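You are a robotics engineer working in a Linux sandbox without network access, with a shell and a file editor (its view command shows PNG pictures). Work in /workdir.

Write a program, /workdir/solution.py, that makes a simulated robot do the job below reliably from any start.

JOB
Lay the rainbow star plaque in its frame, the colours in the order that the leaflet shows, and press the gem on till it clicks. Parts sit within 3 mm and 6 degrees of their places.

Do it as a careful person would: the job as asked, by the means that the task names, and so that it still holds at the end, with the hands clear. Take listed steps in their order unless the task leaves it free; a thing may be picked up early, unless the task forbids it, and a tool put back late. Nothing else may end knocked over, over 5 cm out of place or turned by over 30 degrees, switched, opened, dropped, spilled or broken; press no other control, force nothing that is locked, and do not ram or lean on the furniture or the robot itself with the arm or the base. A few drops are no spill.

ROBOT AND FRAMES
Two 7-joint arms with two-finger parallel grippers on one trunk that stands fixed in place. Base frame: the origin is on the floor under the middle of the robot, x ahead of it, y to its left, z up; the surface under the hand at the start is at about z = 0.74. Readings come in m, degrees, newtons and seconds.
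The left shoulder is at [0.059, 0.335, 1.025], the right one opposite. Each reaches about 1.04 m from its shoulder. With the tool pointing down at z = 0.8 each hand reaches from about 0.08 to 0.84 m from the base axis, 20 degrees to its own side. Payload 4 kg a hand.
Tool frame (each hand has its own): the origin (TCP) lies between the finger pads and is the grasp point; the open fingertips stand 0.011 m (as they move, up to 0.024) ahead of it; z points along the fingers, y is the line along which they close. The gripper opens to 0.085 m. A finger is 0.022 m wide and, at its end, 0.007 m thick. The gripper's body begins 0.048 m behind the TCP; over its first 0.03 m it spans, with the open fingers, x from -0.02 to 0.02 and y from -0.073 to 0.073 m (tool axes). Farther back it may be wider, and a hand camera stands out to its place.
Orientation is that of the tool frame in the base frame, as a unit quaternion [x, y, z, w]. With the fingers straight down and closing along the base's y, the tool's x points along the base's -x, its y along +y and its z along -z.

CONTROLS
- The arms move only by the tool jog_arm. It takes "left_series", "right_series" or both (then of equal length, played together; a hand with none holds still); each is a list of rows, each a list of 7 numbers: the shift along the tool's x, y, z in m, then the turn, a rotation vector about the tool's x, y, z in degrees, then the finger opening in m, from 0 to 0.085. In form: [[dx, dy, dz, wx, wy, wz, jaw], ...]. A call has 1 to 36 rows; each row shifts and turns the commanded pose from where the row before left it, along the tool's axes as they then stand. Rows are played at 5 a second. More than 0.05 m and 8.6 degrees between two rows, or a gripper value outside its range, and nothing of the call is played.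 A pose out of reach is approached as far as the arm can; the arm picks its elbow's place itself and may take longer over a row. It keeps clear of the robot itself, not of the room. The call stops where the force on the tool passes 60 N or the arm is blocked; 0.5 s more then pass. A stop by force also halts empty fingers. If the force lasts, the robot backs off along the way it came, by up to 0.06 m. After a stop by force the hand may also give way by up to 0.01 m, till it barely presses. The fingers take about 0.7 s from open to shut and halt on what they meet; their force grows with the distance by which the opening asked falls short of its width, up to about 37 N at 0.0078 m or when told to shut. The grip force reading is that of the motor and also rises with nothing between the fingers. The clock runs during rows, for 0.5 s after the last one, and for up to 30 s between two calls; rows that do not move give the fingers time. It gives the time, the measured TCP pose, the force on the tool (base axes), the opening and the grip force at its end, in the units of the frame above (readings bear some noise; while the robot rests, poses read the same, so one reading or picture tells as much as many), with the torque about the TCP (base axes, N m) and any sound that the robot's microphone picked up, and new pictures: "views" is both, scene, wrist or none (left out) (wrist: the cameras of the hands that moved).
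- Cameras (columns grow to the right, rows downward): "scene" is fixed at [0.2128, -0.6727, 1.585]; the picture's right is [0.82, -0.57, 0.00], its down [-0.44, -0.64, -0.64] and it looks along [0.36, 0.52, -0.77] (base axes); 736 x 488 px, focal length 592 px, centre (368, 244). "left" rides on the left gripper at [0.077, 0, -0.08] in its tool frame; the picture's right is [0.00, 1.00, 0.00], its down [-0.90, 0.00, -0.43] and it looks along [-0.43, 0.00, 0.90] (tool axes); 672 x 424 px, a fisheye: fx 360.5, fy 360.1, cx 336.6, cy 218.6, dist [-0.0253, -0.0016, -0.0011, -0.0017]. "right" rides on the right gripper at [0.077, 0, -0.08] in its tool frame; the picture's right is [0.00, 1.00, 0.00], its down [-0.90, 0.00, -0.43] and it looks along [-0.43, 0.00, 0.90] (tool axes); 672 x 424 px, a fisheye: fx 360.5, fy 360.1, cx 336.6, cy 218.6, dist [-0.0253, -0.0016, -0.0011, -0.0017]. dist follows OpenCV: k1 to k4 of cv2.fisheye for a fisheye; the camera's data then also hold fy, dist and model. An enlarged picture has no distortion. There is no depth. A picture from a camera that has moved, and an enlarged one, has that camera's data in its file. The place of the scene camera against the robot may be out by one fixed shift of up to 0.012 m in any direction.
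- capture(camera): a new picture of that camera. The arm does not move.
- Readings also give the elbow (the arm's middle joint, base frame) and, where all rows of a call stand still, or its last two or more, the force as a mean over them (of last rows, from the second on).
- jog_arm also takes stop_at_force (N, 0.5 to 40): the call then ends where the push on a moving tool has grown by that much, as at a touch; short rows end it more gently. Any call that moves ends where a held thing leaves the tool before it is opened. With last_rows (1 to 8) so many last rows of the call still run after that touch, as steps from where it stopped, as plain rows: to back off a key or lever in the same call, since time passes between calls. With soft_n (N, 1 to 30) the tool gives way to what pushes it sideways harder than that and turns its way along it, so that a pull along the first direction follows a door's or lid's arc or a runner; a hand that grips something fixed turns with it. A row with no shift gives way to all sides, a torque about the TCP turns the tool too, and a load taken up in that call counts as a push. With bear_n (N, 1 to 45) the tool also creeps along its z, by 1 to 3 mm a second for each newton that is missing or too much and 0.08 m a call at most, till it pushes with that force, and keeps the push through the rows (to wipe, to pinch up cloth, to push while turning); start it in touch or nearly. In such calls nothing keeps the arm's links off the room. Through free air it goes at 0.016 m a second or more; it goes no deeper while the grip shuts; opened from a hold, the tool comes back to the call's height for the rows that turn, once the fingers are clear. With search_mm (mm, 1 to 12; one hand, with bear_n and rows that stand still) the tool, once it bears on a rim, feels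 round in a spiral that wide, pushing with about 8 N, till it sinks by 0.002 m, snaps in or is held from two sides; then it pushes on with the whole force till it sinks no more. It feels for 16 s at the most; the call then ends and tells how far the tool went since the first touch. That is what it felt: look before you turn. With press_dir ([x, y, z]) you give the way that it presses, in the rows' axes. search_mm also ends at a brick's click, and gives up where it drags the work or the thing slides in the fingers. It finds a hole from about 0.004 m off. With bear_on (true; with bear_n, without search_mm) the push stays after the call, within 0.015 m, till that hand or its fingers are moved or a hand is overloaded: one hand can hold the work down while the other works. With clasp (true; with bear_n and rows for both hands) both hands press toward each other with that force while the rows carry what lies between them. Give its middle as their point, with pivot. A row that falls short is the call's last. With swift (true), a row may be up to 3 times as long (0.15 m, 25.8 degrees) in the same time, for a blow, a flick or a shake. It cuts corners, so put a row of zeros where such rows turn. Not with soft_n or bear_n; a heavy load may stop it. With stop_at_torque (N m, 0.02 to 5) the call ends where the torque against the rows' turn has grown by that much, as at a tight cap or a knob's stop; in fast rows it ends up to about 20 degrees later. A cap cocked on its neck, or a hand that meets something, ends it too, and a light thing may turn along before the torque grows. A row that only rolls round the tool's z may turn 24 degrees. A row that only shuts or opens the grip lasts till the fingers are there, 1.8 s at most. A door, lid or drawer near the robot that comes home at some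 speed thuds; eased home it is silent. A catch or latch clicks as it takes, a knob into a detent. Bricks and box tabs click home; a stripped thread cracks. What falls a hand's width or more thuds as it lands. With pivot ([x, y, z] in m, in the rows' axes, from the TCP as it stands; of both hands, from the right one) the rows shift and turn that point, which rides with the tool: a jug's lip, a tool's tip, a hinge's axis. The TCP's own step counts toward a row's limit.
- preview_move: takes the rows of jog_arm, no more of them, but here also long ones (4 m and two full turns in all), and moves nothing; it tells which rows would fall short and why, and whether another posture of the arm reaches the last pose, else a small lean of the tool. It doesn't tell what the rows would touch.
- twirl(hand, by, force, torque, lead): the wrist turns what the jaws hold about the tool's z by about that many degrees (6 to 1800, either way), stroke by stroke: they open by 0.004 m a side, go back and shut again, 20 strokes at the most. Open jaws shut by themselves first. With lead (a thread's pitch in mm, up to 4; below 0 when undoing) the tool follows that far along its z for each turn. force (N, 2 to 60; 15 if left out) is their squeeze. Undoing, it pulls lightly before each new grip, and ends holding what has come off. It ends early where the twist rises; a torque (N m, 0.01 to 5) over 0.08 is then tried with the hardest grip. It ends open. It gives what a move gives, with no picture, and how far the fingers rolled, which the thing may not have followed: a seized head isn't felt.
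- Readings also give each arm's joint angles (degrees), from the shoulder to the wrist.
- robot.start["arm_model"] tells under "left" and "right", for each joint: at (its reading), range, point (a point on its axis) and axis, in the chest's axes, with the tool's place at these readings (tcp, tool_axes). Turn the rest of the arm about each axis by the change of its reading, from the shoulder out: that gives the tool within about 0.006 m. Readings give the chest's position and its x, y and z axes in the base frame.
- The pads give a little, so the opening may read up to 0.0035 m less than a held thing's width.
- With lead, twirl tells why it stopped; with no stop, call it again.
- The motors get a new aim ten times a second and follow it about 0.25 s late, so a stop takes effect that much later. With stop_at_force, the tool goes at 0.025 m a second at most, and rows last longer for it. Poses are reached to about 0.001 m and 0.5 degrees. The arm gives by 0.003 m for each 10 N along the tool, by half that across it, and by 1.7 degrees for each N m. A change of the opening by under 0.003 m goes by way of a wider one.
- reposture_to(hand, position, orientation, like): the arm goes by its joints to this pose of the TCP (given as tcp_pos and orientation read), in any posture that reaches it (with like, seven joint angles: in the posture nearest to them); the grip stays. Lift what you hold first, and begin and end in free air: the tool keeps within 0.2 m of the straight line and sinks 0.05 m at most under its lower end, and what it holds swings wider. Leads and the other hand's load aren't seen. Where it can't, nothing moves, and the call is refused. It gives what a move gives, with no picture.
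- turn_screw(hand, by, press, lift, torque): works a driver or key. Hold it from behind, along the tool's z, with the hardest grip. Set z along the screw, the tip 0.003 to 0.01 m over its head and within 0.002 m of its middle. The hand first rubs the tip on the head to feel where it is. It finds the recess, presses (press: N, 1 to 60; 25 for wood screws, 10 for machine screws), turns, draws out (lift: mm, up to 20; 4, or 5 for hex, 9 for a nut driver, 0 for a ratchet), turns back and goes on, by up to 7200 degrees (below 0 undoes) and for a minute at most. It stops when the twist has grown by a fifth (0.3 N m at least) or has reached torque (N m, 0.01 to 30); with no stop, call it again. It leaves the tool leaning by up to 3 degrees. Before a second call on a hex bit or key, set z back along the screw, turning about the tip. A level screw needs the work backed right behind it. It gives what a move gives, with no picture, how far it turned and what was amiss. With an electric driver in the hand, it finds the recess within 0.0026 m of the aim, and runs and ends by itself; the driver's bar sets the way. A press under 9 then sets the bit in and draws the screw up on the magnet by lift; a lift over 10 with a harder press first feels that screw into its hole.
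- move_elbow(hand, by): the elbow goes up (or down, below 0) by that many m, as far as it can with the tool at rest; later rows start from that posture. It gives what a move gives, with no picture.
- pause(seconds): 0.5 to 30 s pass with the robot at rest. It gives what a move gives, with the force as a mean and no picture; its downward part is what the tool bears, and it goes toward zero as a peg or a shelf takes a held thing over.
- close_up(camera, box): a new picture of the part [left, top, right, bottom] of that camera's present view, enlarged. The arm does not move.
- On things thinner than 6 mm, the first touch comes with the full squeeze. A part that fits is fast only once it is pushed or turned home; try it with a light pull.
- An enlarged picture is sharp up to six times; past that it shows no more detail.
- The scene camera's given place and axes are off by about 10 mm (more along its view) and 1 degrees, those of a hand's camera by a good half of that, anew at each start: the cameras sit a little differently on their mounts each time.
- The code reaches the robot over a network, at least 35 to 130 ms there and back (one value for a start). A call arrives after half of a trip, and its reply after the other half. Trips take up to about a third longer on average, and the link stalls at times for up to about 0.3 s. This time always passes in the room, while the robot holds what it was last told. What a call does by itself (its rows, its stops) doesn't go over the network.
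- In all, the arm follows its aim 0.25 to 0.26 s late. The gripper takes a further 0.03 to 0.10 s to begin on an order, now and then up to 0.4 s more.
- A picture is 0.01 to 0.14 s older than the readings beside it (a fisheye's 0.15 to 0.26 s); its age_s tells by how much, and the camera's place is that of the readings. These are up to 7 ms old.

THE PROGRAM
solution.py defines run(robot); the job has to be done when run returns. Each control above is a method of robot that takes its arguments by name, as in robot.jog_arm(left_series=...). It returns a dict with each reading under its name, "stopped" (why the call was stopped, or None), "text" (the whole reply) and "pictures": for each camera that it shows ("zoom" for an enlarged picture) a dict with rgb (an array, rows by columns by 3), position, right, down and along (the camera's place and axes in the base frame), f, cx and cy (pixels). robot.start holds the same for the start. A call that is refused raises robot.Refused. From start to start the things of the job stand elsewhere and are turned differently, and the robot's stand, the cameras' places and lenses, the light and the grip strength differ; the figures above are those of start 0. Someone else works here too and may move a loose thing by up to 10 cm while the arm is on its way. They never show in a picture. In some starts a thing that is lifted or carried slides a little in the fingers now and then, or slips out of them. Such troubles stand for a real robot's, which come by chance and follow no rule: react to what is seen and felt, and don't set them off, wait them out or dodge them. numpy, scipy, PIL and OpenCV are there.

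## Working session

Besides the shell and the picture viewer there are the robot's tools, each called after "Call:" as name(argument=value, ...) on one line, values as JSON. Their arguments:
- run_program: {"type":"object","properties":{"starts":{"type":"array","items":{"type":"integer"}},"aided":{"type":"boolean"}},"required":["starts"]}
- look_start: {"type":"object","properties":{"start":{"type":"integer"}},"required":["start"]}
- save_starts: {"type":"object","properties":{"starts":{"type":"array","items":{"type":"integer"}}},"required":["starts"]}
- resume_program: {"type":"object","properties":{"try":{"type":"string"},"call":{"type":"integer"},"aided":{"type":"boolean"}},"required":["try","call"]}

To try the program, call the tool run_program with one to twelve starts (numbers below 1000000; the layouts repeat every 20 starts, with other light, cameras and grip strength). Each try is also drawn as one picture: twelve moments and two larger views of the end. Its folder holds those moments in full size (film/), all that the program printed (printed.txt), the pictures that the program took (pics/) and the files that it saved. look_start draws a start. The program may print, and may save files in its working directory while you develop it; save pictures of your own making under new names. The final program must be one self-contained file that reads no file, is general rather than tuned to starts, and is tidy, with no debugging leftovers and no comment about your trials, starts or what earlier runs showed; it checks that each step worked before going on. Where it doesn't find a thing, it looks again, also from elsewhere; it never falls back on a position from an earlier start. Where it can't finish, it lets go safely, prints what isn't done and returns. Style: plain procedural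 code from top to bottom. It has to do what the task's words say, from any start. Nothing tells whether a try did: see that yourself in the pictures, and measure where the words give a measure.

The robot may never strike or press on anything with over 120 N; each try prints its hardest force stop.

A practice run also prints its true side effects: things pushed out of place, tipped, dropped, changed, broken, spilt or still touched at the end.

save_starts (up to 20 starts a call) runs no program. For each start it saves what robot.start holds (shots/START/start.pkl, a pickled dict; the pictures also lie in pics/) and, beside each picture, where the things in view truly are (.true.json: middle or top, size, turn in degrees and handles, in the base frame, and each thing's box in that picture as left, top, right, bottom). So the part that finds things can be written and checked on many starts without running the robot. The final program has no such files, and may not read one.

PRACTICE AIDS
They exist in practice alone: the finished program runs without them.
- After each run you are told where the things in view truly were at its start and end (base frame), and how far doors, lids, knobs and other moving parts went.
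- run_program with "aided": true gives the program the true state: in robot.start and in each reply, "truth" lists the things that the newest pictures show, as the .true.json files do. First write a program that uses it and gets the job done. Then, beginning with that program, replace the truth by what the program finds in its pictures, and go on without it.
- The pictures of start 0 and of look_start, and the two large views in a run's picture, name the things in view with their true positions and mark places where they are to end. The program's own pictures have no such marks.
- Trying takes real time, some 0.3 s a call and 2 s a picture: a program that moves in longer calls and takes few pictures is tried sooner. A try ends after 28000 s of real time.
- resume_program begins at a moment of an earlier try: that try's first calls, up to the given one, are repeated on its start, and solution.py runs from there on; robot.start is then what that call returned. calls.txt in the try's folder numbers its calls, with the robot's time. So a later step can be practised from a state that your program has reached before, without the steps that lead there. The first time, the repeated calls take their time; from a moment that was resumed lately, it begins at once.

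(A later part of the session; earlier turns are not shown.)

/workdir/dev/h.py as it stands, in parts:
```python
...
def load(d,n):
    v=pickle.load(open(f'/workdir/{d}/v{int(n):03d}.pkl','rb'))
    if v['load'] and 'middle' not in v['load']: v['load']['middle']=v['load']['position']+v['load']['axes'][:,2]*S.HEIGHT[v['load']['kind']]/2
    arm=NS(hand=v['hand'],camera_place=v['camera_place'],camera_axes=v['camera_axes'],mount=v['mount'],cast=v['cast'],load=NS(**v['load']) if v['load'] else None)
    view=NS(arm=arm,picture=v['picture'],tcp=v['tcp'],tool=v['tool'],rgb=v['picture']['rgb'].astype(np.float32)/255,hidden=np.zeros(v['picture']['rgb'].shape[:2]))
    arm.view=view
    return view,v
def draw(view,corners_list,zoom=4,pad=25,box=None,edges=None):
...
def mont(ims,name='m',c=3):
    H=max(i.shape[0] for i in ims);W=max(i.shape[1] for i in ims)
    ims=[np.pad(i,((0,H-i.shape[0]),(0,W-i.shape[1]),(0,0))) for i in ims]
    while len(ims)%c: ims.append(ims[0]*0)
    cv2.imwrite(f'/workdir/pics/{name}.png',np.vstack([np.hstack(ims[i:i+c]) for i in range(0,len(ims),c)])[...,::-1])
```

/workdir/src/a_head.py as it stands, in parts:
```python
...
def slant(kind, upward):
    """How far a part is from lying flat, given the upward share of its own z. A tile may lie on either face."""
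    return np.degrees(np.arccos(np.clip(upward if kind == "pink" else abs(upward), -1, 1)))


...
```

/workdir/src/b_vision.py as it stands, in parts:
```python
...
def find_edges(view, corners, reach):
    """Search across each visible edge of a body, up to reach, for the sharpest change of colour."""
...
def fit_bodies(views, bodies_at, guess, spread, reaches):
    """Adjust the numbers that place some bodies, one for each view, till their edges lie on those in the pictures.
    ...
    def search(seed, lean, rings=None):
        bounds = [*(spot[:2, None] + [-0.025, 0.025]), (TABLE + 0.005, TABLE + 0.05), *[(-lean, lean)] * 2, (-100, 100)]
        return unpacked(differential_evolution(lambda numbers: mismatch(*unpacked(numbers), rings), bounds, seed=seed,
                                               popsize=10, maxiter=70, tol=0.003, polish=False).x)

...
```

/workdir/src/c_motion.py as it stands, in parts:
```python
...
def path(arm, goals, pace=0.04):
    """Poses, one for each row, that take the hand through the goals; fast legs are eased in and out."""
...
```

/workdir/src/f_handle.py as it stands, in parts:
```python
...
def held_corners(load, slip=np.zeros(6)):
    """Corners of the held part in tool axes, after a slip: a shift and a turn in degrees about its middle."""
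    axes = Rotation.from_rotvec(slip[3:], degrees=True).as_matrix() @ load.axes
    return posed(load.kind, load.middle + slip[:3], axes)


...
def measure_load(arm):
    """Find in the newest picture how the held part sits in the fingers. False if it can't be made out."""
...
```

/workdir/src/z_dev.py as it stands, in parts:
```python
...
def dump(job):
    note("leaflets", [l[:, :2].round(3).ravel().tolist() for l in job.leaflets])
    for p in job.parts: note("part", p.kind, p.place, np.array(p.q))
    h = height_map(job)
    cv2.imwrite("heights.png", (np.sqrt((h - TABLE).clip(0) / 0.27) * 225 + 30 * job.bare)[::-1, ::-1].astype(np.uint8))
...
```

```bash
cd /workdir && awk -F'[][ ]' '$2>=42 && $2<=76' runs/027_start109/log.txt | grep -v travel | sed 's/  */ /g' | cut -c1-175 | head -60; echo; cat > dev/t_pitch.py <<'EOF'
import glob,re,collections,numpy as np
R=collections.defaultdict(list)
for d in glob.glob('/workdir/runs/0(16|27)*'.replace('(16|27)','16'))+glob.glob('/workdir/runs/027*')+glob.glob('/workdir/runs/011*'):
    plan=None
    for l in open(d+'/log.txt'):
        m=re.search(r'\] plan (\w+) .*?\[[^\]]*\].*?\[([^\]]*)\]',l)
        if m: plan=(m.group(1)=='white',float(m.group(2).split()[4]))
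        m=re.search(r'\] load \[([^\]]*)\]',l)
        if m and plan: R[plan].append(float(m.group(1).split()[4])); plan=None
for k in sorted(R): print(k,len(R[k]),np.round(np.percentile(R[k],[0,10,50,90,100]),1))
EOF
python3 dev/t_pitch.py
```

```text
[42 179] mv l [ 0.69 0.051 0.816 -8.406 20. 0. ] [-0.2 -0.3 -0.4] [-0.1 0. -0.2] w 0.0129 F [-0.6, 1.3, -0.4] j7 125.3 ez 1.2411 
[43 181] mv l [ 0.69 0.051 0.861 -8.406 20. 0. ] [0.8 0.7 0.1] [-0.1 0. 0.2] w 0.085 F [-0.2, 0.1, 0.3] j7 128.5 ez 1.2592 VIEW19 
[44 184] mv l [ 0.694 0.05 0.882 -4.269 0. 0. ] [ 0.5 0.1 -0. ] [ 0.1 -0.1 0. ] w 0.085 F [0.1, -0.6, 0.4] j7 149.1 ez 1.1764 VIEW20 
[44 184] frame [0.521 0.154 0.157] 1.0
[44 184] tidy []
[44 184] inspect white 30 [-0.257 0.335] 0.26 1.0
[44 184] plan white [ 0.488 0.148 0.74 171.546] left 0.0341 [ 0.491 0.149 0.77 21.546 -16. 0. ] [ 0.753 0.045 0.78 113.021 -16. 0. ] 2.05
[45 190] mv l [ 0.491 0.149 0.84 21.546 -16. 0. ] [-0.2 1.1 -0.5] [-0. -0.1 -0.2] w 0.0481 F [0.3, 0.5, 0.6] j7 114.0 ez 1.2677 VIEW21 
[45 190] seen white [ 0.487 0.144 0.74 171.66 ] (np.float32(0.96352583), np.float64(0.8461538461538461))
[45 190] plan white [ 0.487 0.144 0.74 171.66 ] left 0.0341 [ 0.491 0.146 0.77 21.66 -16. 0. ] [ 0.753 0.045 0.78 113.021 -16. 0. ] 1.99
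[46 194] mv l [ 0.491 0.146 0.784 21.66 -16. 0. ] [-0. 0.3 -0.5] [-0. 0. -0.4] w 0.0481 F [-0.2, -0.2, 0.5] j7 112.9 ez 1.2397 
[47 197] mv l [ 0.491 0.146 0.77 21.66 -16. 0. ] [1.1 0.9 0.9] [0. 0. 0.1] w 0.0481 F [-0.3, -0.6, 0.2] j7 112.5 ez 1.2315 {'stop_at_force': 3.0} 
[48 198] mv l [ 0.491 0.146 0.77 21.66 -16. 0. ] [1.2 0.8 1. ] [ 0. -0.1 0.1] w 0.034 F [-0.2, 0.4, 0.3] j7 112.5 ez 1.2315 
[48 198] gripped 0.034 22.7
[49 200] mv l [ 0.491 0.146 0.817 21.66 -16. 0. ] [ 1.2 0.6 -0. ] [ 0. -0.1 0.1] w 0.034 F [-0.3, -0.5, -0.7] j7 113.3 ez 1.2584 
[50 204] mv l [ 0.749 0.047 0.817 113.021 -15.911 0. ] [ 0.4 -0.3 -0.7] [ 0.1 -0. -0.2] w 0.034 F [-0.3, -0.3, -0.7] j7 43.7 ez 1.1809 VIEW22 
[50 204] load [ 1.96 -0.028 -1.314 -0.01 -10.107 0.354] 0.75
[50 204] frame [0.649 0.412 0.004] 0.73
[51 208] mv l [ 0.747 0.053 0.813 113.359 -26.018 0. ] [ 0.6 -0.1 0.1] [ 0.2 0.1 -0.1] w 0.034 F [0.5, -0.2, -0.1] j7 46.6 ez 1.1995 VIEW23 
[51 208] load [ 0.529 0.065 -0.874 0.018 -0.429 0.014] 0.82
[51 208] frame [-0.031 -0.185 -0.004] 0.58
[51 208] MISHAP this grip no longer suits the slot
[52 211] mv l [ 0.747 0.053 0.828 113.359 -26.018 0. ] [-0.6 -0.1 -1.1] [ 0.2 0.1 -0.1] w 0.034 F [0.1, 0.6, -0.1] j7 46.3 ez 1.2052 
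[53 211] aside [ 0.427 0.09 0.767 105.388 -28. 0. ] 1.5597483474909006
[54 214] mv l [ 0.427 0.09 0.837 105.388 -28. 0. ] [ 0.8 -0.6 -0.5] [-0.2 0. -0.2] w 0.034 F [-1.0, 0.2, 0.0] j7 43.5 ez 1.3601 
[55 216] mv l [ 0.427 0.09 0.785 105.388 -28. 0. ] [-0.3 -0.1 -0.2] [-0.2 0. -0.2] w 0.034 F [0.4, 0.0, -0.2] j7 44.0 ez 1.3316 
[56 219] mv l [ 0.427 0.09 0.759 105.388 -28. 0. ] [-0.2 0.3 16. ] [ 0. 0. -0.2] w 0.034 F [-0.6, 0.3, 0.6] j7 44.2 ez 1.3229 {'stop_at_force': 3.0} stopped in row 10 (left ha
[57 220] mv l [ 0.427 0.09 0.775 105.388 -28. 0. ] [ 0.2 -0.6 0. ] [ 0. 0. -0.2] w 0.041 F [0.1, 0.3, 0.6] j7 44.1 ez 1.3246 
[58 222] mv l [ 0.427 0.09 0.8 105.388 -28. 0. ] [ 0. -0.2 -0. ] [ 0. 0. -0.2] w 0.041 F [-0.2, 0.1, 0.1] j7 43.4 ez 1.3367 
[59 224] mv l [ 0.427 0.09 0.845 105.388 -28. 0. ] [ 0.3 -0.6 -0. ] [-0.1 0.1 -0.2] w 0.0851 F [-0.6, -0.3, -1.0] j7 42.9 ez 1.3629 VIEW24 
[60 230] mv l [ 0.38 0.38 1.05 27.912 0. 0. ] [-1. -0.1 -0.4] [-0. 0.1 0.1] w 0.0851 F [-0.2, 0.0, 0.2] j7 125.3 ez 1.3919 
[61 230] straighten [-45.2, 5.1, -39.2, 101.7, 3.5, 74.4, 157.4] [0.5 0.3 0.3]
[62 238] mv l [ 0.695 0.05 0.882 -4.202 0. 0. ] [-0.1 -0.3 -0.9] [ 0.1 -0.1 -0. ] w 0.0851 F [-0.3, 0.0, 1.1] j7 151.8 ez 1.1877 VIEW25 
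[62 238] frame [-0.605 -0.131 0.004] 1.0
[62 238] tidy []
[62 238] inspect white 30 [-0.283 0.323] 0.17 1.0
[62 238] plan white [ 0.431 0.081 0.74 75.664] left 0.0341 [ 0.43 0.084 0.77 105.664 -16. 0. ] [ 0.753 0.046 0.78 113.025 -16. 0. ] 2.07
[63 247] mv l [ 0.43 0.084 0.84 105.664 -16. 0. ] [ 0.7 0.4 -0.5] [ 0.1 -0.1 -0.1] w 0.0485 F [0.0, -0.6, -0.3] j7 47.4 ez 1.3861 VIEW26 
[63 247] seen white [ 0.431 0.081 0.74 75.537] (np.float32(0.91244227), np.float64(0.7831325301204819))
[63 247] plan white [ 0.431 0.081 0.74 75.537] left 0.0341 [ 0.43 0.084 0.77 105.537 -16. 0. ] [ 0.753 0.046 0.78 113.025 -16. 0. ] 1.77
[64 250] mv l [ 0.43 0.084 0.784 105.537 -16. 0. ] [-1.3 0.5 -1.1] [ 0.3 -0.1 0.1] w 0.0485 F [0.6, 0.6, -0.2] j7 47.0 ez 1.3559 
[65 253] mv l [ 0.43 0.084 0.77 105.537 -16. 0. ] [-0.2 0.9 0.3] [ 0.1 -0.1 0.1] w 0.0485 F [-0.8, -0.1, 0.3] j7 47.1 ez 1.3464 {'stop_at_force': 3.0} 
[66 254] mv l [ 0.43 0.084 0.77 105.537 -16. 0. ] [-0.2 0.8 0.5] [ 0.1 -0.1 0.1] w 0.0345 F [-1.0, -0.2, 0.2] j7 47.1 ez 1.3464 
[66 254] gripped 0.0345 23.0
[67 256] mv l [ 0.43 0.084 0.816 105.537 -16. 0. ] [-0.4 0.1 -0.5] [ 0.1 -0.1 0.1] w 0.0339 F [-0.1, 0.5, 0.4] j7 46.7 ez 1.3767 
[68 259] mv l [ 0.749 0.047 0.816 113.025 -15.929 0. ] [-0.1 -0.4 -0.8] [-0.1 0. 0.2] w 0.0339 F [0.3, 0.3, -0.3] j7 48.6 ez 1.1935 VIEW27 
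[68 259] load [ 2.178 -0.043 -1.004 -0.015 -10.161 0.394] 0.76
[68 259] frame [ 0.658 -0.235 -0.108] 0.71
[69 264] mv l [ 0.747 0.052 0.813 113.29 -26.09 0. ] [-0.2 -0.1 -0.2] [ 0. 0. -0.1] w 0.0339 F [0.7, -0.6, 0.1] j7 55.7 ez 1.2166 VIEW28 
[69 264] load [-0.135 -0.03 0.473 -0.017 -0.24 0.301] 0.75
[69 264] frame [0.214 0.398 0.11 ] 0.57
[70 267] mv l [ 0.747 0.052 0.796 113.678 -26.329 0. ] [-0.8 0.2 0.1] [-0.1 -0. 0. ] w 0.0339 F [-0.3, 0.2, 0.5] j7 56.2 ez 1.2078 
[71 270] mv l [ 0.747 0.052 0.782 113.678 -26.329 0. ] [0.2 0.1 2.2] [-0.1 -0.1 0.1] w 0.0339 F [-0.1, 0.4, 1.0] j7 56.6 ez 1.2032 {'stop_at_force': 3.0} stopped in row 11 (le
[71 270] lowered white [0. 0.] 4.4 [0.222 0.095 6.523] True
[72 271] mv l [ 0.747 0.052 0.814 113.678 -26.329 0. ] [ 0.2 0.5 -0. ] [-0.1 -0.1 0.1] w 0.0339 F [0.1, -0.4, -0.2] j7 55.7 ez 1.2197 
[73 273] mv l [ 0.747 0.052 0.814 113.678 -26.329 0. ] [0.1 0.5 0. ] [-0.1 -0.1 0.1] w 0.0339 F [0.2, -0.7, 0.2] j7 55.7 ez 1.2177 VIEW29 
[73 273] load [-0.012 -0.013 -0.015 -0.007 0.039 0.001] 0.74
[73 273] load again [-1.107 -0.278 0.063 -0.014 8.914 -0.208] 0.97
[73 273] frame [-0.092 -0.284 0.057] 0.6
[74 280] mv l [ 0.749 0.048 0.815 113.548 -17.415 0. ] [ 0.4 -0.6 -0.8] [0.1 0. 0.1] w 0.0339 F [0.6, 0.0, 1.1] j7 49.0 ez 1.197 VIEW30 

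(False, -24.0) 5 [-2.5 -1.4  0.4  0.7  0.7]
(False, -20.0) 1 [0.5 0.5 0.5 0.5 0.5]
(False, -16.0) 2 [0.7 0.8 0.9 1.1 1.1]
(False, -12.0) 16 [-1.5 -1.3  0.4  1.6  1.9]
(False, -8.0) 7 [-2.6 -1.5  0.6  0.7  0.9]
(False, -4.0) 12 [-2.7 -1.7 -0.1  0.4  2.4]
(False, 0.0) 75 [-2.9 -1.9 -0.1  0.9  4.9]
(False, 4.0) 20 [-2.1 -2.1 -0.1  1.6  4.7]
(False, 8.0) 9 [-1.3 -0.6 -0.2  0.3  0.7]
(False, 12.0) 3 [-3.5 -2.9 -0.7 -0.4 -0.3]
(True, -16.0) 14 [-12.6 -10.1  -1.9  -0.6   0.6]
(True, -12.0) 7 [-2.4 -2.2 -1.5  2.1  2.1]
(True, -8.0) 9 [-3.1 -2.8 -2.5 -0.2  0. ]
(True, -4.0) 14 [-3.3 -3.2 -2.2  0.   0.3]
(True, 0.0) 76 [-3.2 -2.9 -1.8  0.2  1.2]
(True, 4.0) 4 [-3.2 -3.1 -2.9 -1.  -0.1]
(True, 8.0) 7 [-3.5 -3.5 -2.7 -0.3 -0.3]
(True, 12.0) 4 [-4.6 -4.  -1.8 -0.6 -0.3]
(True, 16.0) 1 [0. 0. 0. 0. 0.]
```

```bash
cd /workdir && cat dev/h.py dev/views.py | head -70
```

```text
import sys,pickle,numpy as np,cv2
sys.path.insert(0,'/workdir')
import solution as S
from types import SimpleNamespace as NS
def load(d,n):
    v=pickle.load(open(f'/workdir/{d}/v{int(n):03d}.pkl','rb'))
    if v['load'] and 'middle' not in v['load']: v['load']['middle']=v['load']['position']+v['load']['axes'][:,2]*S.HEIGHT[v['load']['kind']]/2
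    arm=NS(hand=v['hand'],camera_place=v['camera_place'],camera_axes=v['camera_axes'],mount=v['mount'],cast=v['cast'],load=NS(**v['load']) if v['load'] else None)
    view=NS(arm=arm,picture=v['picture'],tcp=v['tcp'],tool=v['tool'],rgb=v['picture']['rgb'].astype(np.float32)/255,hidden=np.zeros(v['picture']['rgb'].shape[:2]))
    arm.view=view
    return view,v
def draw(view,corners_list,zoom=4,pad=25,box=None,edges=None):
    px=[S.project(view,c.reshape(-1,3)).reshape(c.shape[:-1]+(2,)) for c in corners_list]
    allp=np.vstack([p.reshape(-1,2) for p in px])
    l,t=np.maximum(allp.min(0)-pad,0).astype(int); r,b=(allp.max(0)+pad).astype(int)
    if box: l,t,r,b=box
    im=cv2.resize(view.picture['rgb'][t:b,l:r],None,fx=zoom,fy=zoom,interpolation=cv2.INTER_CUBIC).copy()
    for p in px:
        for ring in p:
            q=((ring-[l,t]+0.5)*zoom-0.5)
            cv2.polylines(im,[np.round(q*16).astype(np.int32)],True,(0,255,0),1,cv2.LINE_AA,4)
    if edges is not None:
        for q in edges.pixels:
            cv2.circle(im,tuple(np.round(((q-[l,t]+0.5)*zoom-0.5)).astype(int)),1,(255,255,0),-1)
    return im
def mont(ims,name='m',c=3):
    H=max(i.shape[0] for i in ims);W=max(i.shape[1] for i in ims)
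    ims=[np.pad(i,((0,H-i.shape[0]),(0,W-i.shape[1]),(0,0))) for i in ims]
    while len(ims)%c: ims.append(ims[0]*0)
    cv2.imwrite(f'/workdir/pics/{name}.png',np.vstack([np.hstack(ims[i:i+c]) for i in range(0,len(ims),c)])[...,::-1])
import sys,pickle,numpy as np,cv2
d=sys.argv[1]; ims=[]
for n in sys.argv[2:]:
    v=pickle.load(open(f'{d}/v{int(n):03d}.pkl','rb')); im=v['picture']['rgb'].copy(); cv2.putText(im,n,(5,20),0,.7,(255,0,0),2); ims.append(im)
c=3 if len(ims)>4 else 2
while len(ims)%c: ims.append(ims[0]*0)
cv2.imwrite('/workdir/pics/m.png',np.vstack([np.hstack(ims[i:i+c]) for i in range(0,len(ims),c)])[...,::-1])
```

```bash
cd /workdir && cat > dev/t_load.py <<'EOF'
import sys; sys.path.insert(0,'/workdir/dev')
from h import *
import glob,re
S.note=lambda *a:None
def load_cases(pat):
    for d in sorted(glob.glob('/workdir/runs/'+pat)):
        n=None; first=False
        for l in open(d+'/log.txt'):
            m=re.search(r'VIEW(\d+)',l)
            if m: n=int(m.group(1))
            if '] gripped' in l: first=True
            if re.search(r'\] load \[',l) and first:
                first=False; yield d[9:],n
def true_of(view,v):
    ld=view.arm.load; m=view.tool@ld.middle+view.tcp
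    t=[e for e in v['truth'] or [] if 'tile' in e['name'] or 'gem' in e['name']]
    e=min(t,key=lambda e:np.linalg.norm(np.array(e['centre'])-m),default=None)
    return e if e and np.linalg.norm(np.array(e['centre'])-m)<.02 else None
if __name__=='__main__':
    ims=[]
    for d,n in [('runs/027_start109',22),('runs/024_start108',int(sys.argv[1]))]:
        view,v=load(d,n); ld=view.arm.load; print(true_of(view,v), view.tool@ld.middle+view.tcp)
        c=S.held_corners(ld)@view.tool.T+view.tcp
        ims+=[draw(view,[c],zoom=3,edges=S.find_edges(view,c,0.003))]
        S.measure_load(view.arm); c=S.held_corners(ld)@view.tool.T+view.tcp
        ims+=[draw(view,[c],zoom=3,edges=S.find_edges(view,c,0.001))]
    mont(ims,c=2)
EOF
n=$(grep "^\[69 .*VIEW" runs/024_start108/log.txt | grep -o "VIEW[0-9]*" | cut -c5-); python3 dev/t_load.py $n
```

```text
{'name': 'low diamond tile', 'centre': [0.751, 0.043, 0.792], 'size': [0.062, 0.039, 0.013], 'yaw': -97.0, 'tilt': 0, 'foot_top_z': [0.785, 0.799]} [0.751 0.042 0.792]
{'name': 'low diamond tile', 'centre': [0.778, 0.053, 0.792], 'size': [0.062, 0.039, 0.013], 'yaw': -122.0, 'tilt': 0, 'foot_top_z': [0.785, 0.798]} [0.778 0.053 0.792]
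```

View /workdir/pics/m.png

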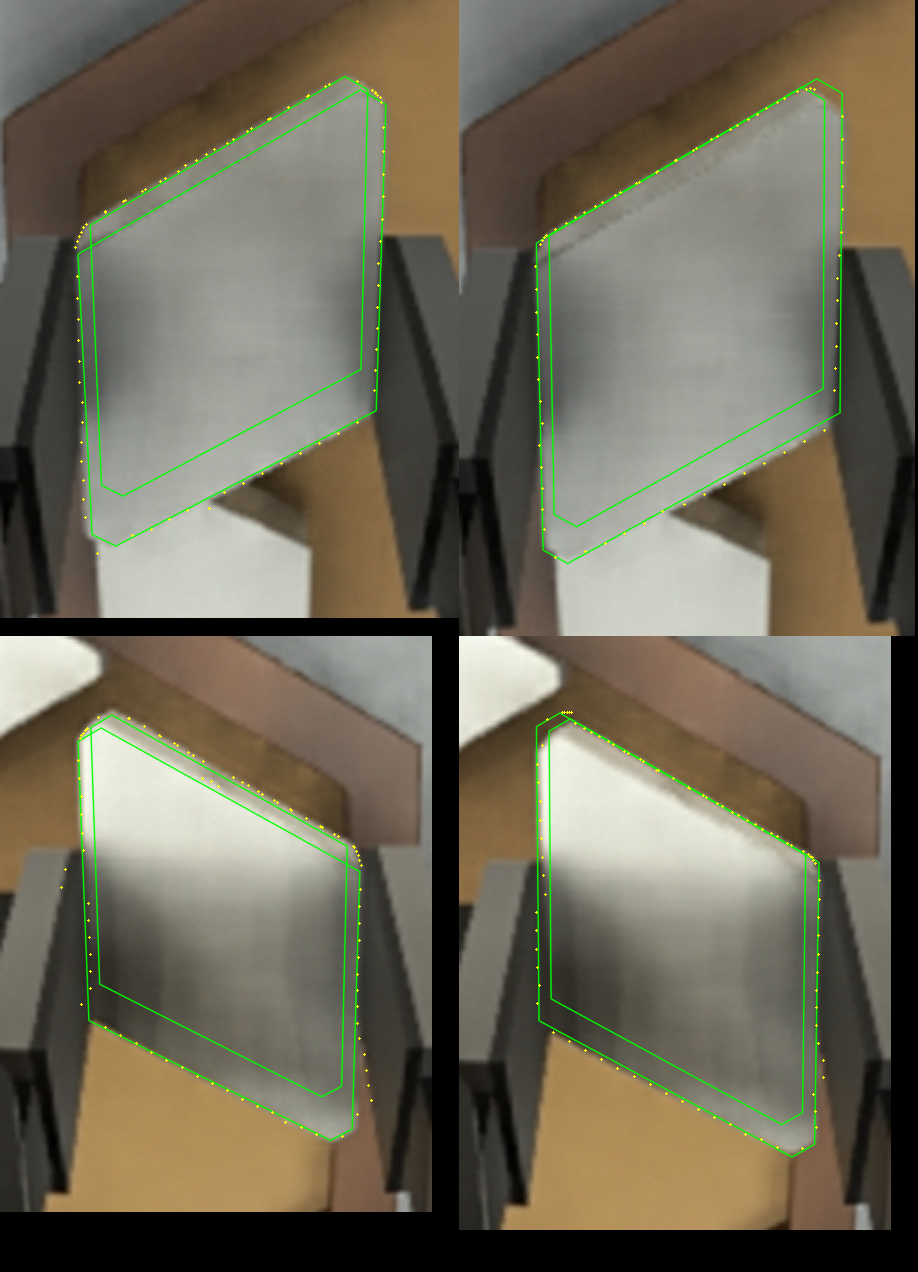

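```bash
cd /workdir && cat > dev/t_load2.py <<'EOF'
import sys; sys.path.insert(0,'/workdir/dev')
from t_load import *
import itertools,copy
from multiprocessing import Pool
def one(c):
    d,n=c
    view,v=load(d,n); ld=view.arm.load
    if ld is None: return None
    e=true_of(view,v)
    if e is None: return None
    spread = [0.003, 0.0006, 0.0004, 0.1, 2, 0.1] if ld.kind == "pink" else [0.003, 0.0006, 0.0015, 0.2, 4, 1.0]
    def fit(start,reaches):
        return S.fit_bodies([view], lambda slip: [S.held_corners(ld, slip) @ view.tool.T + view.tcp], start, spread, reaches)
    def ev(f):
        slip,sh=f; c=S.held_corners(ld,slip)@view.tool.T+view.tcp
        ax=view.tool@S.Rotation.from_rotvec(slip[3:],degrees=True).as_matrix()@ld.axes
        m=c.reshape(-1,3).mean(0) if ld.kind!='pink' else (c[0].mean(0)+c[-1].mean(0))/2
        return np.r_[S.slant('white',ax[2,2])-e['tilt'],np.hypot(*(m-e['centre'])[:2])*1000,(m-e['centre'])[2]*1000,sh,slip[4]]
    z=np.zeros(6); W=(0.003,0.0015,0.001,0.0006); N=(0.001,0.0008,0.0006)
    out=dict(wide=ev(fit(z,W)),near=ev(fit(z,N)),none=ev((z,0)))
    w=fit(z,W)[0]
    out['renear']=ev(fit(w*[1,1,0,0,0,0],N))
    out['x+']=ev(fit(z+[.0015,0,0,0,0,0],N)); out['x-']=ev(fit(z-[.0015,0,0,0,0,0],N))
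    tilt=round(np.degrees(np.arctan2(-ld.axes[0,2],-ld.axes[2,2])))
    return dict(d=d,n=n,kind=ld.kind,tilt=tilt,true=e['tilt'],**out)
if __name__=='__main__':
    cs=[c for p in ('027*','024*','016*','018*') for c in load_cases(p)]
    with Pool(4) as p: R=[r for r in p.map(one,cs) if r]
    pickle.dump(R,open('/workdir/dev/load2.pkl','wb')); print(len(R))
EOF
nproc; time python3 dev/t_load2.py; cat > dev/t_load3.py <<'EOF'
import pickle,numpy as np
np.set_printoptions(suppress=True,precision=2,linewidth=200)
R=pickle.load(open('/workdir/dev/load2.pkl','rb'))
for r in R:
    r['best2']=max((r['near'],r['wide']),key=lambda f:f[3])
    r['best5']=max((r['near'],r['wide'],r['renear'],r['x+'],r['x-']),key=lambda f:f[3]-abs(f[4])/100)
for grp,sel in (('white',lambda r:r['kind']=='white'),('star',lambda r:r['kind'] not in('white','pink')),('gem',lambda r:r['kind']=='pink')):
    for k in ('none','wide','near','best2','best5'):
        A=np.array([r[k] for r in R if sel(r)])
        print(grp,k,len(A),'tilt',np.percentile(abs(A[:,0]),[50,90,100]),'xy',np.percentile(A[:,1],[50,90,100]),'z',np.percentile(A[:,2],[0,10,50,90,100]),'share',np.percentile(A[:,3],[0,10,50]))
print([(r['d'][5:],r['n'],r['kind'],r['true']) for r in R if r['true']>1])
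EOF
python3 dev/t_load3.py
```

```text
2
262
white none 135 tilt [  0.2    0.49 179.94] xy [0.56 1.08 1.86] z [-0.9 -0.4  0.1  0.4  4.2] share [0. 0. 0.]
white wide 135 tilt [  2.21   5.58 179.7 ] xy [0.92 1.6  3.81] z [-1.86 -0.62  0.16  1.28  5.72] share [0.73 0.88 0.94]
white near 135 tilt [  0.93   2.91 179.77] xy [0.93 1.38 2.31] z [-1.52 -0.5   0.45  1.23  4.29] share [0.37 0.88 0.95]
white best2 135 tilt [  1.43   2.99 179.77] xy [0.92 1.39 3.81] z [-1.86 -0.56  0.34  1.21  5.72] share [0.73 0.91 0.95]
white best5 135 tilt [  0.75   2.84 179.77] xy [0.98 1.37 2.31] z [-1.84 -0.29  0.43  1.18  1.95] share [0.83 0.91 0.96]
star none 108 tilt [  0.19   0.49 179.77] xy [0.5  1.04 2.56] z [-1.78 -0.4   0.01  0.5   4.9 ] share [0. 0. 0.]
star wide 108 tilt [  0.6    1.92 179.67] xy [0.79 1.39 2.53] z [-0.98 -0.42  0.11  0.86  2.81] share [0.71 0.92 0.97]
star near 108 tilt [  0.51   1.64 179.67] xy [0.83 1.41 1.58] z [-0.67 -0.33  0.18  1.07  5.16] share [0.43 0.89 0.96]
star best2 108 tilt [  0.54   1.76 179.67] xy [0.8  1.34 1.71] z [-0.98 -0.4   0.11  0.84  1.76] share [0.87 0.93 0.97]
star best5 108 tilt [  0.54   1.7  179.67] xy [0.79 1.32 1.72] z [-0.97 -0.34  0.11  0.84  1.76] share [0.88 0.93 0.97]
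gem none 19 tilt [0.22 0.68 0.89] xy [0.59 1.08 1.75] z [-0.6  -0.5  -0.2   0.22  0.51] share [0. 0. 0.]
gem wide 19 tilt [0.67 2.3  3.21] xy [0.75 1.13 1.19] z [-0.97 -0.88 -0.51  0.12  0.83] share [0.74 0.77 0.83]
gem near 19 tilt [0.87 2.4  3.03] xy [0.74 1.14 1.15] z [-0.98 -0.93 -0.56  0.19  1.  ] share [0.76 0.78 0.83]
gem best2 19 tilt [0.67 2.46 3.21] xy [0.74 1.13 1.15] z [-0.98 -0.92 -0.56  0.12  1.  ] share [0.77 0.78 0.83]
gem best5 19 tilt [0.62 2.07 3.21] xy [0.76 1.14 1.23] z [-0.98 -0.88 -0.5   0.33  1.  ] share [0.77 0.79 0.85]
[('027_start113', 40, 'orange', 5), ('027_start119', 48, 'yellow', 3), ('016_start14', 54, 'yellow', 2), ('016_start19', 60, 'yellow', 3), ('016_start8', 19, 'white', 4), ('016_start8', 86, 'green', 180), ('018_start16', 47, 'white', 180), ('018_start17', 41, 'white', 180), ('018_start2', 48, 'white', 180), ('018_start3', 19, 'white', 180), ('018_start3', 42, 'white', 180)]
real	0m50.829s
user	1m37.363s
sys	0m1.852s
```

```bash
cd /workdir && python3 - <<'EOF'
s=open('dev/t_load2.py').read()
s=s.replace('''    def fit(start,reaches):
        return S.fit_bodies([view], lambda slip: [S.held_corners(ld, slip) @ view.tool.T + view.tcp], start, spread, reaches)''','''    def fit(start,reaches,spread=spread):
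        return S.fit_bodies([view], lambda slip: [S.held_corners(ld, slip) @ view.tool.T + view.tcp], start, spread, reaches)''')
s=s.replace("-e['tilt'],","-min(e['tilt'],180-e['tilt']),")
s=s.replace("    tilt=round(","""    T=[0.001,0.0006,0.0002,0.1,0.15,0.5]
    out['still']=ev(fit(z,N,T))
    out['still2']=ev(fit(z,(0.0015,0.001,0.0006),T))
    tilt=round(""")
open('dev/t_load2.py','w').write(s)
s=open('dev/t_load3.py').read()
s=s.replace("for grp,sel","""for r in R:
    r['pick']=r['still'] if r['still'][3]>max(r['near'][3],r['wide'][3])-.06 else max((r['near'],r['wide']),key=lambda f:f[3])
    r['pick2']=r['still2'] if r['still2'][3]>max(r['near'][3],r['wide'][3])-.06 else max((r['near'],r['wide']),key=lambda f:f[3])
for grp,sel""").replace("('none','wide','near','best2','best5')","('wide','still','still2','pick','pick2')")
s=s[:s.index("print([(r")]+"""
for r in R:
    if 1<r['true']<179 or abs(r['none'][2])>1.5 or r['none'][1]>1.7 or abs(r['pick2'][0])>2 or r['pick2'][3]<.8 and r['kind']!='pink': print(r['d'][5:],r['n'],r['kind'],r['tilt'],r['true'],*[k+str(r[k][:4]) for k in ('none','still2','near','wide')])
"""
open('dev/t_load3.py','w').write(s)
EOF
python3 dev/t_load2.py; python3 dev/t_load3.py | sed 's/  */ /g'
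```

```text
262
white wide 135 tilt [2.16 3.34 9.98] xy [0.92 1.6 3.81] z [-1.86 -0.62 0.16 1.28 5.72] share [0.73 0.88 0.94]
white still 135 tilt [0.2 0.5 3.65] xy [0.88 1.27 2.12] z [-0.5 -0.19 0.29 0.72 4.16] share [0.38 0.82 0.93]
white still2 135 tilt [0.2 0.5 3.66] xy [0.87 1.31 2.12] z [-0.5 -0.19 0.31 0.74 4.16] share [0.33 0.82 0.93]
white pick 135 tilt [0.26 2.65 5.4 ] xy [0.86 1.3 3.81] z [-1.1 -0.25 0.26 0.74 5.72] share [0.73 0.9 0.95]
white pick2 135 tilt [0.26 2.65 5.4 ] xy [0.86 1.32 3.81] z [-1.1 -0.29 0.26 0.74 5.72] share [0.73 0.9 0.95]
star wide 108 tilt [0.58 1.89 3.3 ] xy [0.79 1.39 2.53] z [-0.98 -0.42 0.11 0.86 2.81] share [0.71 0.92 0.97]
star still 108 tilt [0.21 0.53 4.79] xy [0.79 1.32 2.16] z [-1.22 -0.3 0.16 0.68 5.08] share [0.35 0.84 0.95]
star still2 108 tilt [0.21 0.52 4.69] xy [0.8 1.34 2.18] z [-1.16 -0.3 0.16 0.68 5.07] share [0.46 0.84 0.95]
star pick 108 tilt [0.26 1.57 2.26] xy [0.78 1.29 1.67] z [-0.98 -0.37 0.13 0.58 1.5 ] share [0.84 0.92 0.96]
star pick2 108 tilt [0.26 1.37 2.26] xy [0.77 1.29 1.66] z [-0.98 -0.37 0.14 0.58 1.5 ] share [0.84 0.91 0.96]
gem wide 19 tilt [0.67 2.3 3.21] xy [0.75 1.13 1.19] z [-0.97 -0.88 -0.51 0.12 0.83] share [0.74 0.77 0.83]
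gem still 19 tilt [0.16 0.66 0.88] xy [0.78 1.1 1.26] z [-0.76 -0.57 -0.28 0.19 0.69] share [0.72 0.76 0.82]
gem still2 19 tilt [0.16 0.67 0.88] xy [0.79 1.1 1.27] z [-0.75 -0.6 -0.28 0.17 0.66] share [0.71 0.74 0.82]
gem pick 19 tilt [0.16 0.66 0.88] xy [0.78 1.1 1.26] z [-0.76 -0.57 -0.28 0.19 0.69] share [0.72 0.76 0.82]
gem pick2 19 tilt [0.26 0.73 0.88] xy [0.85 1.1 1.27] z [-0.95 -0.79 -0.28 0.17 0.66] share [0.75 0.77 0.82]
027_start109 53 white 0 0 none[0.2 0.65 3.2 0. ] still2[0.2 0.99 3.19 0.47] near[0.9 1.07 3.31 0.46] wide[0.87 1.18 0.14 0.96]
027_start109 69 yellow -24 0 none[ 0.27 0.45 -1.78 0. ] still2[ 0.47 0.93 -1.16 0.83] near[1.32 1. 0.15 0.94] wide[2.3 1.85 2.1 0.88]
027_start112 30 white 0 0 none[0.08 0.44 0.1 0. ] still2[0.07 0.43 0.24 0.85] near[ 2.79 0.14 -0.57 0.95] wide[ 2.84 0.14 -0.61 0.95]
027_start113 28 white 0 0 none[0.3 1.25 0.2 0. ] still2[0.39 1.59 0.48 0.89] near[2.29 1.53 0.35 0.98] wide[2.29 1.53 0.35 0.98]
027_start113 40 orange 0 5 none[-4.74 0.44 4.22 0. ] still2[-4.69 1.33 4.26 0.55] near[-2.46 0.91 3.66 0.43] wide[-0.29 0.76 0.1 0.95]
027_start115 28 white 0 0 none[ 0.22 0.32 -0.1 0. ] still2[0.3 0.79 0.2 0.81] near[ 2.85 0.56 -0.36 0.95] wide[ 2.82 0.57 -0.33 0.95]
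027_start116 16 white -4 0 none[0.07 0.67 0.5 0. ] still2[0.18 1.41 0.66 0.84] near[0.8 1.42 0.92 0.91] wide[2.29 1.26 0.23 0.95]
027_start116 25 white 0 0 none[0.23 1.04 0.2 0. ] still2[0.32 1.5 0.44 0.92] near[ 2.93 1.32 -0.1 0.99] wide[ 2.94 1.32 -0.1 0.99]
027_start116 35 white 0 0 none[0.2 0.88 4.2 0. ] still2[0.22 1.13 4.16 0.38] near[0.64 0.86 3.82 0.37] wide[0.19 1.43 1.11 0.99]
027_start118 28 white 0 0 none[ 0.25 0.8 -0.3 0. ] still2[ 0.33 1.24 -0.24 0.86] near[ 2.77 0.77 -1.1 0.97] wide[ 2.77 0.78 -1.1 0.97]
027_start119 25 white 0 0 none[0.12 0.24 0. 0. ] still2[0.27 0.7 0.21 0.81] near[ 2.67 0.27 -0.45 1. ] wide[ 2.67 0.27 -0.45 1. ]
027_start119 32 white 0 0 none[ 0.07 0.34 -0. 0. ] still2[0.05 0.9 0.22 0.75] near[ 2.75 0.74 -0.18 0.94] wide[ 2.73 0.75 -0.16 0.94]
027_start119 48 yellow 0 3 none[-2.86 1.13 3.51 0. ] still2[-2.83 2.18 3.16 0.51] near[-0.32 1.09 1.05 0.81] wide[-0.28 1.12 0.28 0.97]
027_start119 62 pink 0 0 none[ 0.18 1.75 -0.1 0. ] still2[ 0.16 1.02 -0.15 0.81] near[ 1.53 0.89 -0.57 0.85] wide[ 0.87 0.94 -0.36 0.83]
027_start48 87 white 0 0 none[0.2 0.54 0.3 0. ] still2[0.28 0.63 0.37 0.86] near[ 3.14 0.23 -0.55 0.96] wide[ 3.1 0.24 -0.52 0.96]
027_start48 104 orange -12 0 none[0.23 0.38 4.9 0. ] still2[0.07 1.42 5.07 0.71] near[0.34 1.47 5.16 0.72] wide[1.72 0.52 0.88 0.98]
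027_start69 16 white -8 0 none[ 0.15 0.33 -0.1 0. ] still2[0.09 0.97 0.45 0.88] near[0.97 1.13 1. 0.94] wide[2.37 1.1 0.49 0.99]
024_start108 39 white 0 0 none[ 0.24 0.38 -0.3 0. ] still2[0.35 0.47 0.1 0.91] near[ 2.33 0.45 -0.08 1. ] wide[ 2.34 0.45 -0.09 1. ]
024_start108 45 white 4 0 none[0.18 0.44 0.2 0. ] still2[0.13 0.4 0.32 0.74] near[1.47 0.69 0.89 0.83] wide[ 2.43 0.09 -0.23 0.94]
024_start109 38 white -20 0 none[0.24 0.25 0.02 0. ] still2[0.34 0.6 0.6 0.78] near[1.39 0.69 1.95 0.86] wide[5.4 1.62 3.1 0.9 ]
024_start109 46 white -20 0 none[0.2 0.88 0.31 0. ] still2[0.28 1.27 0.82 0.86] near[2.68 1.24 1.47 0.97] wide[6.86 2.45 2.26 0.75]
016_start14 45 red 4 1 none[-0.69 0.37 4. 0. ] still2[-0.65 0.29 3.97 0.46] near[-0.42 0.56 3.52 0.52] wide[-0.36 0.11 -0.13 0.98]
016_start14 54 yellow -8 2 none[-1.89 1.09 2.39 0. ] still2[-1.85 1.77 1.95 0.79] near[0.62 1.58 1.09 0.96] wide[0.62 1.58 1.09 0.95]
016_start18 28 white 0 0 none[0.27 0.89 0.1 0. ] still2[0.21 1.27 0.38 0.84] near[ 2.31 1.04 -0.21 0.97] wide[ 2.3 1.05 -0.2 0.97]
016_start18 34 white 0 0 none[ 0.19 1.12 -0.6 0. ] still2[ 0.16 1.06 -0.39 0.83] near[ 2.63 0.77 -0.99 0.96] wide[ 2.63 0.79 -0.95 0.96]
016_start19 19 white 0 0 none[0.11 0.55 3.5 0. ] still2[0.07 1.54 2.77 0.86] near[0.54 2.02 0.88 0.42] wide[0.46 0.83 1. 0.99]
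016_start19 45 white 0 0 none[0.2 0.59 0.2 0. ] still2[0.22 0.83 0.35 0.89] near[0.49 0.92 0.73 0.92] wide[ 3.1 0.84 -0.25 0.99]
016_start19 48 white 0 0 none[0.03 0.47 0.4 0. ] still2[0.1 0.76 0.58 0.85] near[ 2.87 0.75 -0.02 0.93] wide[ 2.86 0.75 -0. 0.93]
016_start19 54 red 0 0 none[0.13 0.19 2.7 0. ] still2[0.18 1.49 2.34 0.63] near[1.54 1.43 4.12 0.48] wide[ 0.26 0.44 -0.03 0.95]
016_start19 60 yellow 0 3 none[-2.88 0.32 4.19 0. ] still2[-2.83 1.28 4.05 0.57] near[1.09 1.49 2.83 0.43] wide[-1.96 0.29 0.45 0.9 ]
016_start19 69 purple 12 0 none[ 0.22 2.56 -0.01 0. ] still2[0.15 1.17 0.29 0.85] near[ 1.09 0.92 -0.04 0.89] wide[3.3 2.53 2.81 0.71]
016_start8 19 white 12 4 none[-3.64 0.55 3.71 0. ] still2[-3.66 1.58 4. 0.51] near[-3.12 0.97 4.29 0.47] wide[-1.2 3.81 5.72 0.73]
016_start8 22 white 0 0 none[ 0.28 0.21 -0.5 0. ] still2[ 0.32 0.8 -0.32 0.77] near[0.62 0.93 0.02 0.83] wide[ 2.32 0.56 -0.91 0.91]
016_start8 32 white 0 0 none[0.2 0.62 3.4 0. ] still2[0.19 0.61 3.25 0.33] near[0.67 1.16 3.97 0.4 ] wide[ 2.29 0.9 -0.18 0.92]
018_start16 24 white 0 0 none[0.26 1.86 0.4 0. ] still2[0.19 1.06 0.55 0.97] near[2.83 1.02 0.13 0.94] wide[2.82 1.03 0.13 0.94]
018_start17 44 white 0 0 none[0.28 0.51 0.6 0. ] still2[0.27 0.41 0.82 0.88] near[0.33 0.44 1.05 0.89] wide[2.67 0.47 0.55 0.97]
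018_start17 55 white 0 0 none[0.1 0.4 0.2 0. ] still2[0.26 0.42 0.49 0.86] near[2.19 0.28 0.15 0.99] wide[2.2 0.28 0.15 0.99]
018_start2 51 white 0 0 none[ 0.15 0.56 -0.5 0. ] still2[ 0.28 0.5 -0.2 0.82] near[ 2.99 0.39 -0.73 0.94] wide[ 2.98 0.39 -0.72 0.94]
018_start3 28 white 0 0 none[ 0.28 0.41 -0.2 0. ] still2[ 0.45 0.75 -0.07 0.82] near[ 2.46 0.35 -0.65 0.91] wide[ 2.53 0.34 -0.64 0.91]
018_start3 81 white 0 0 none[ 0.3 0.25 -0.3 0. ] still2[ 0.43 0.76 -0.19 0.81] near[ 2.45 0.4 -0.81 0.88] wide[ 2.68 0.36 -0.89 0.92]
018_start3 125 purple 0 0 none[0.32 0.34 0. 0. ] still2[ 0.38 0.54 -0.02 0.8 ] near[ 2.26 0.39 -0.45 0.98] wide[ 2.26 0.39 -0.45 0.98]
```

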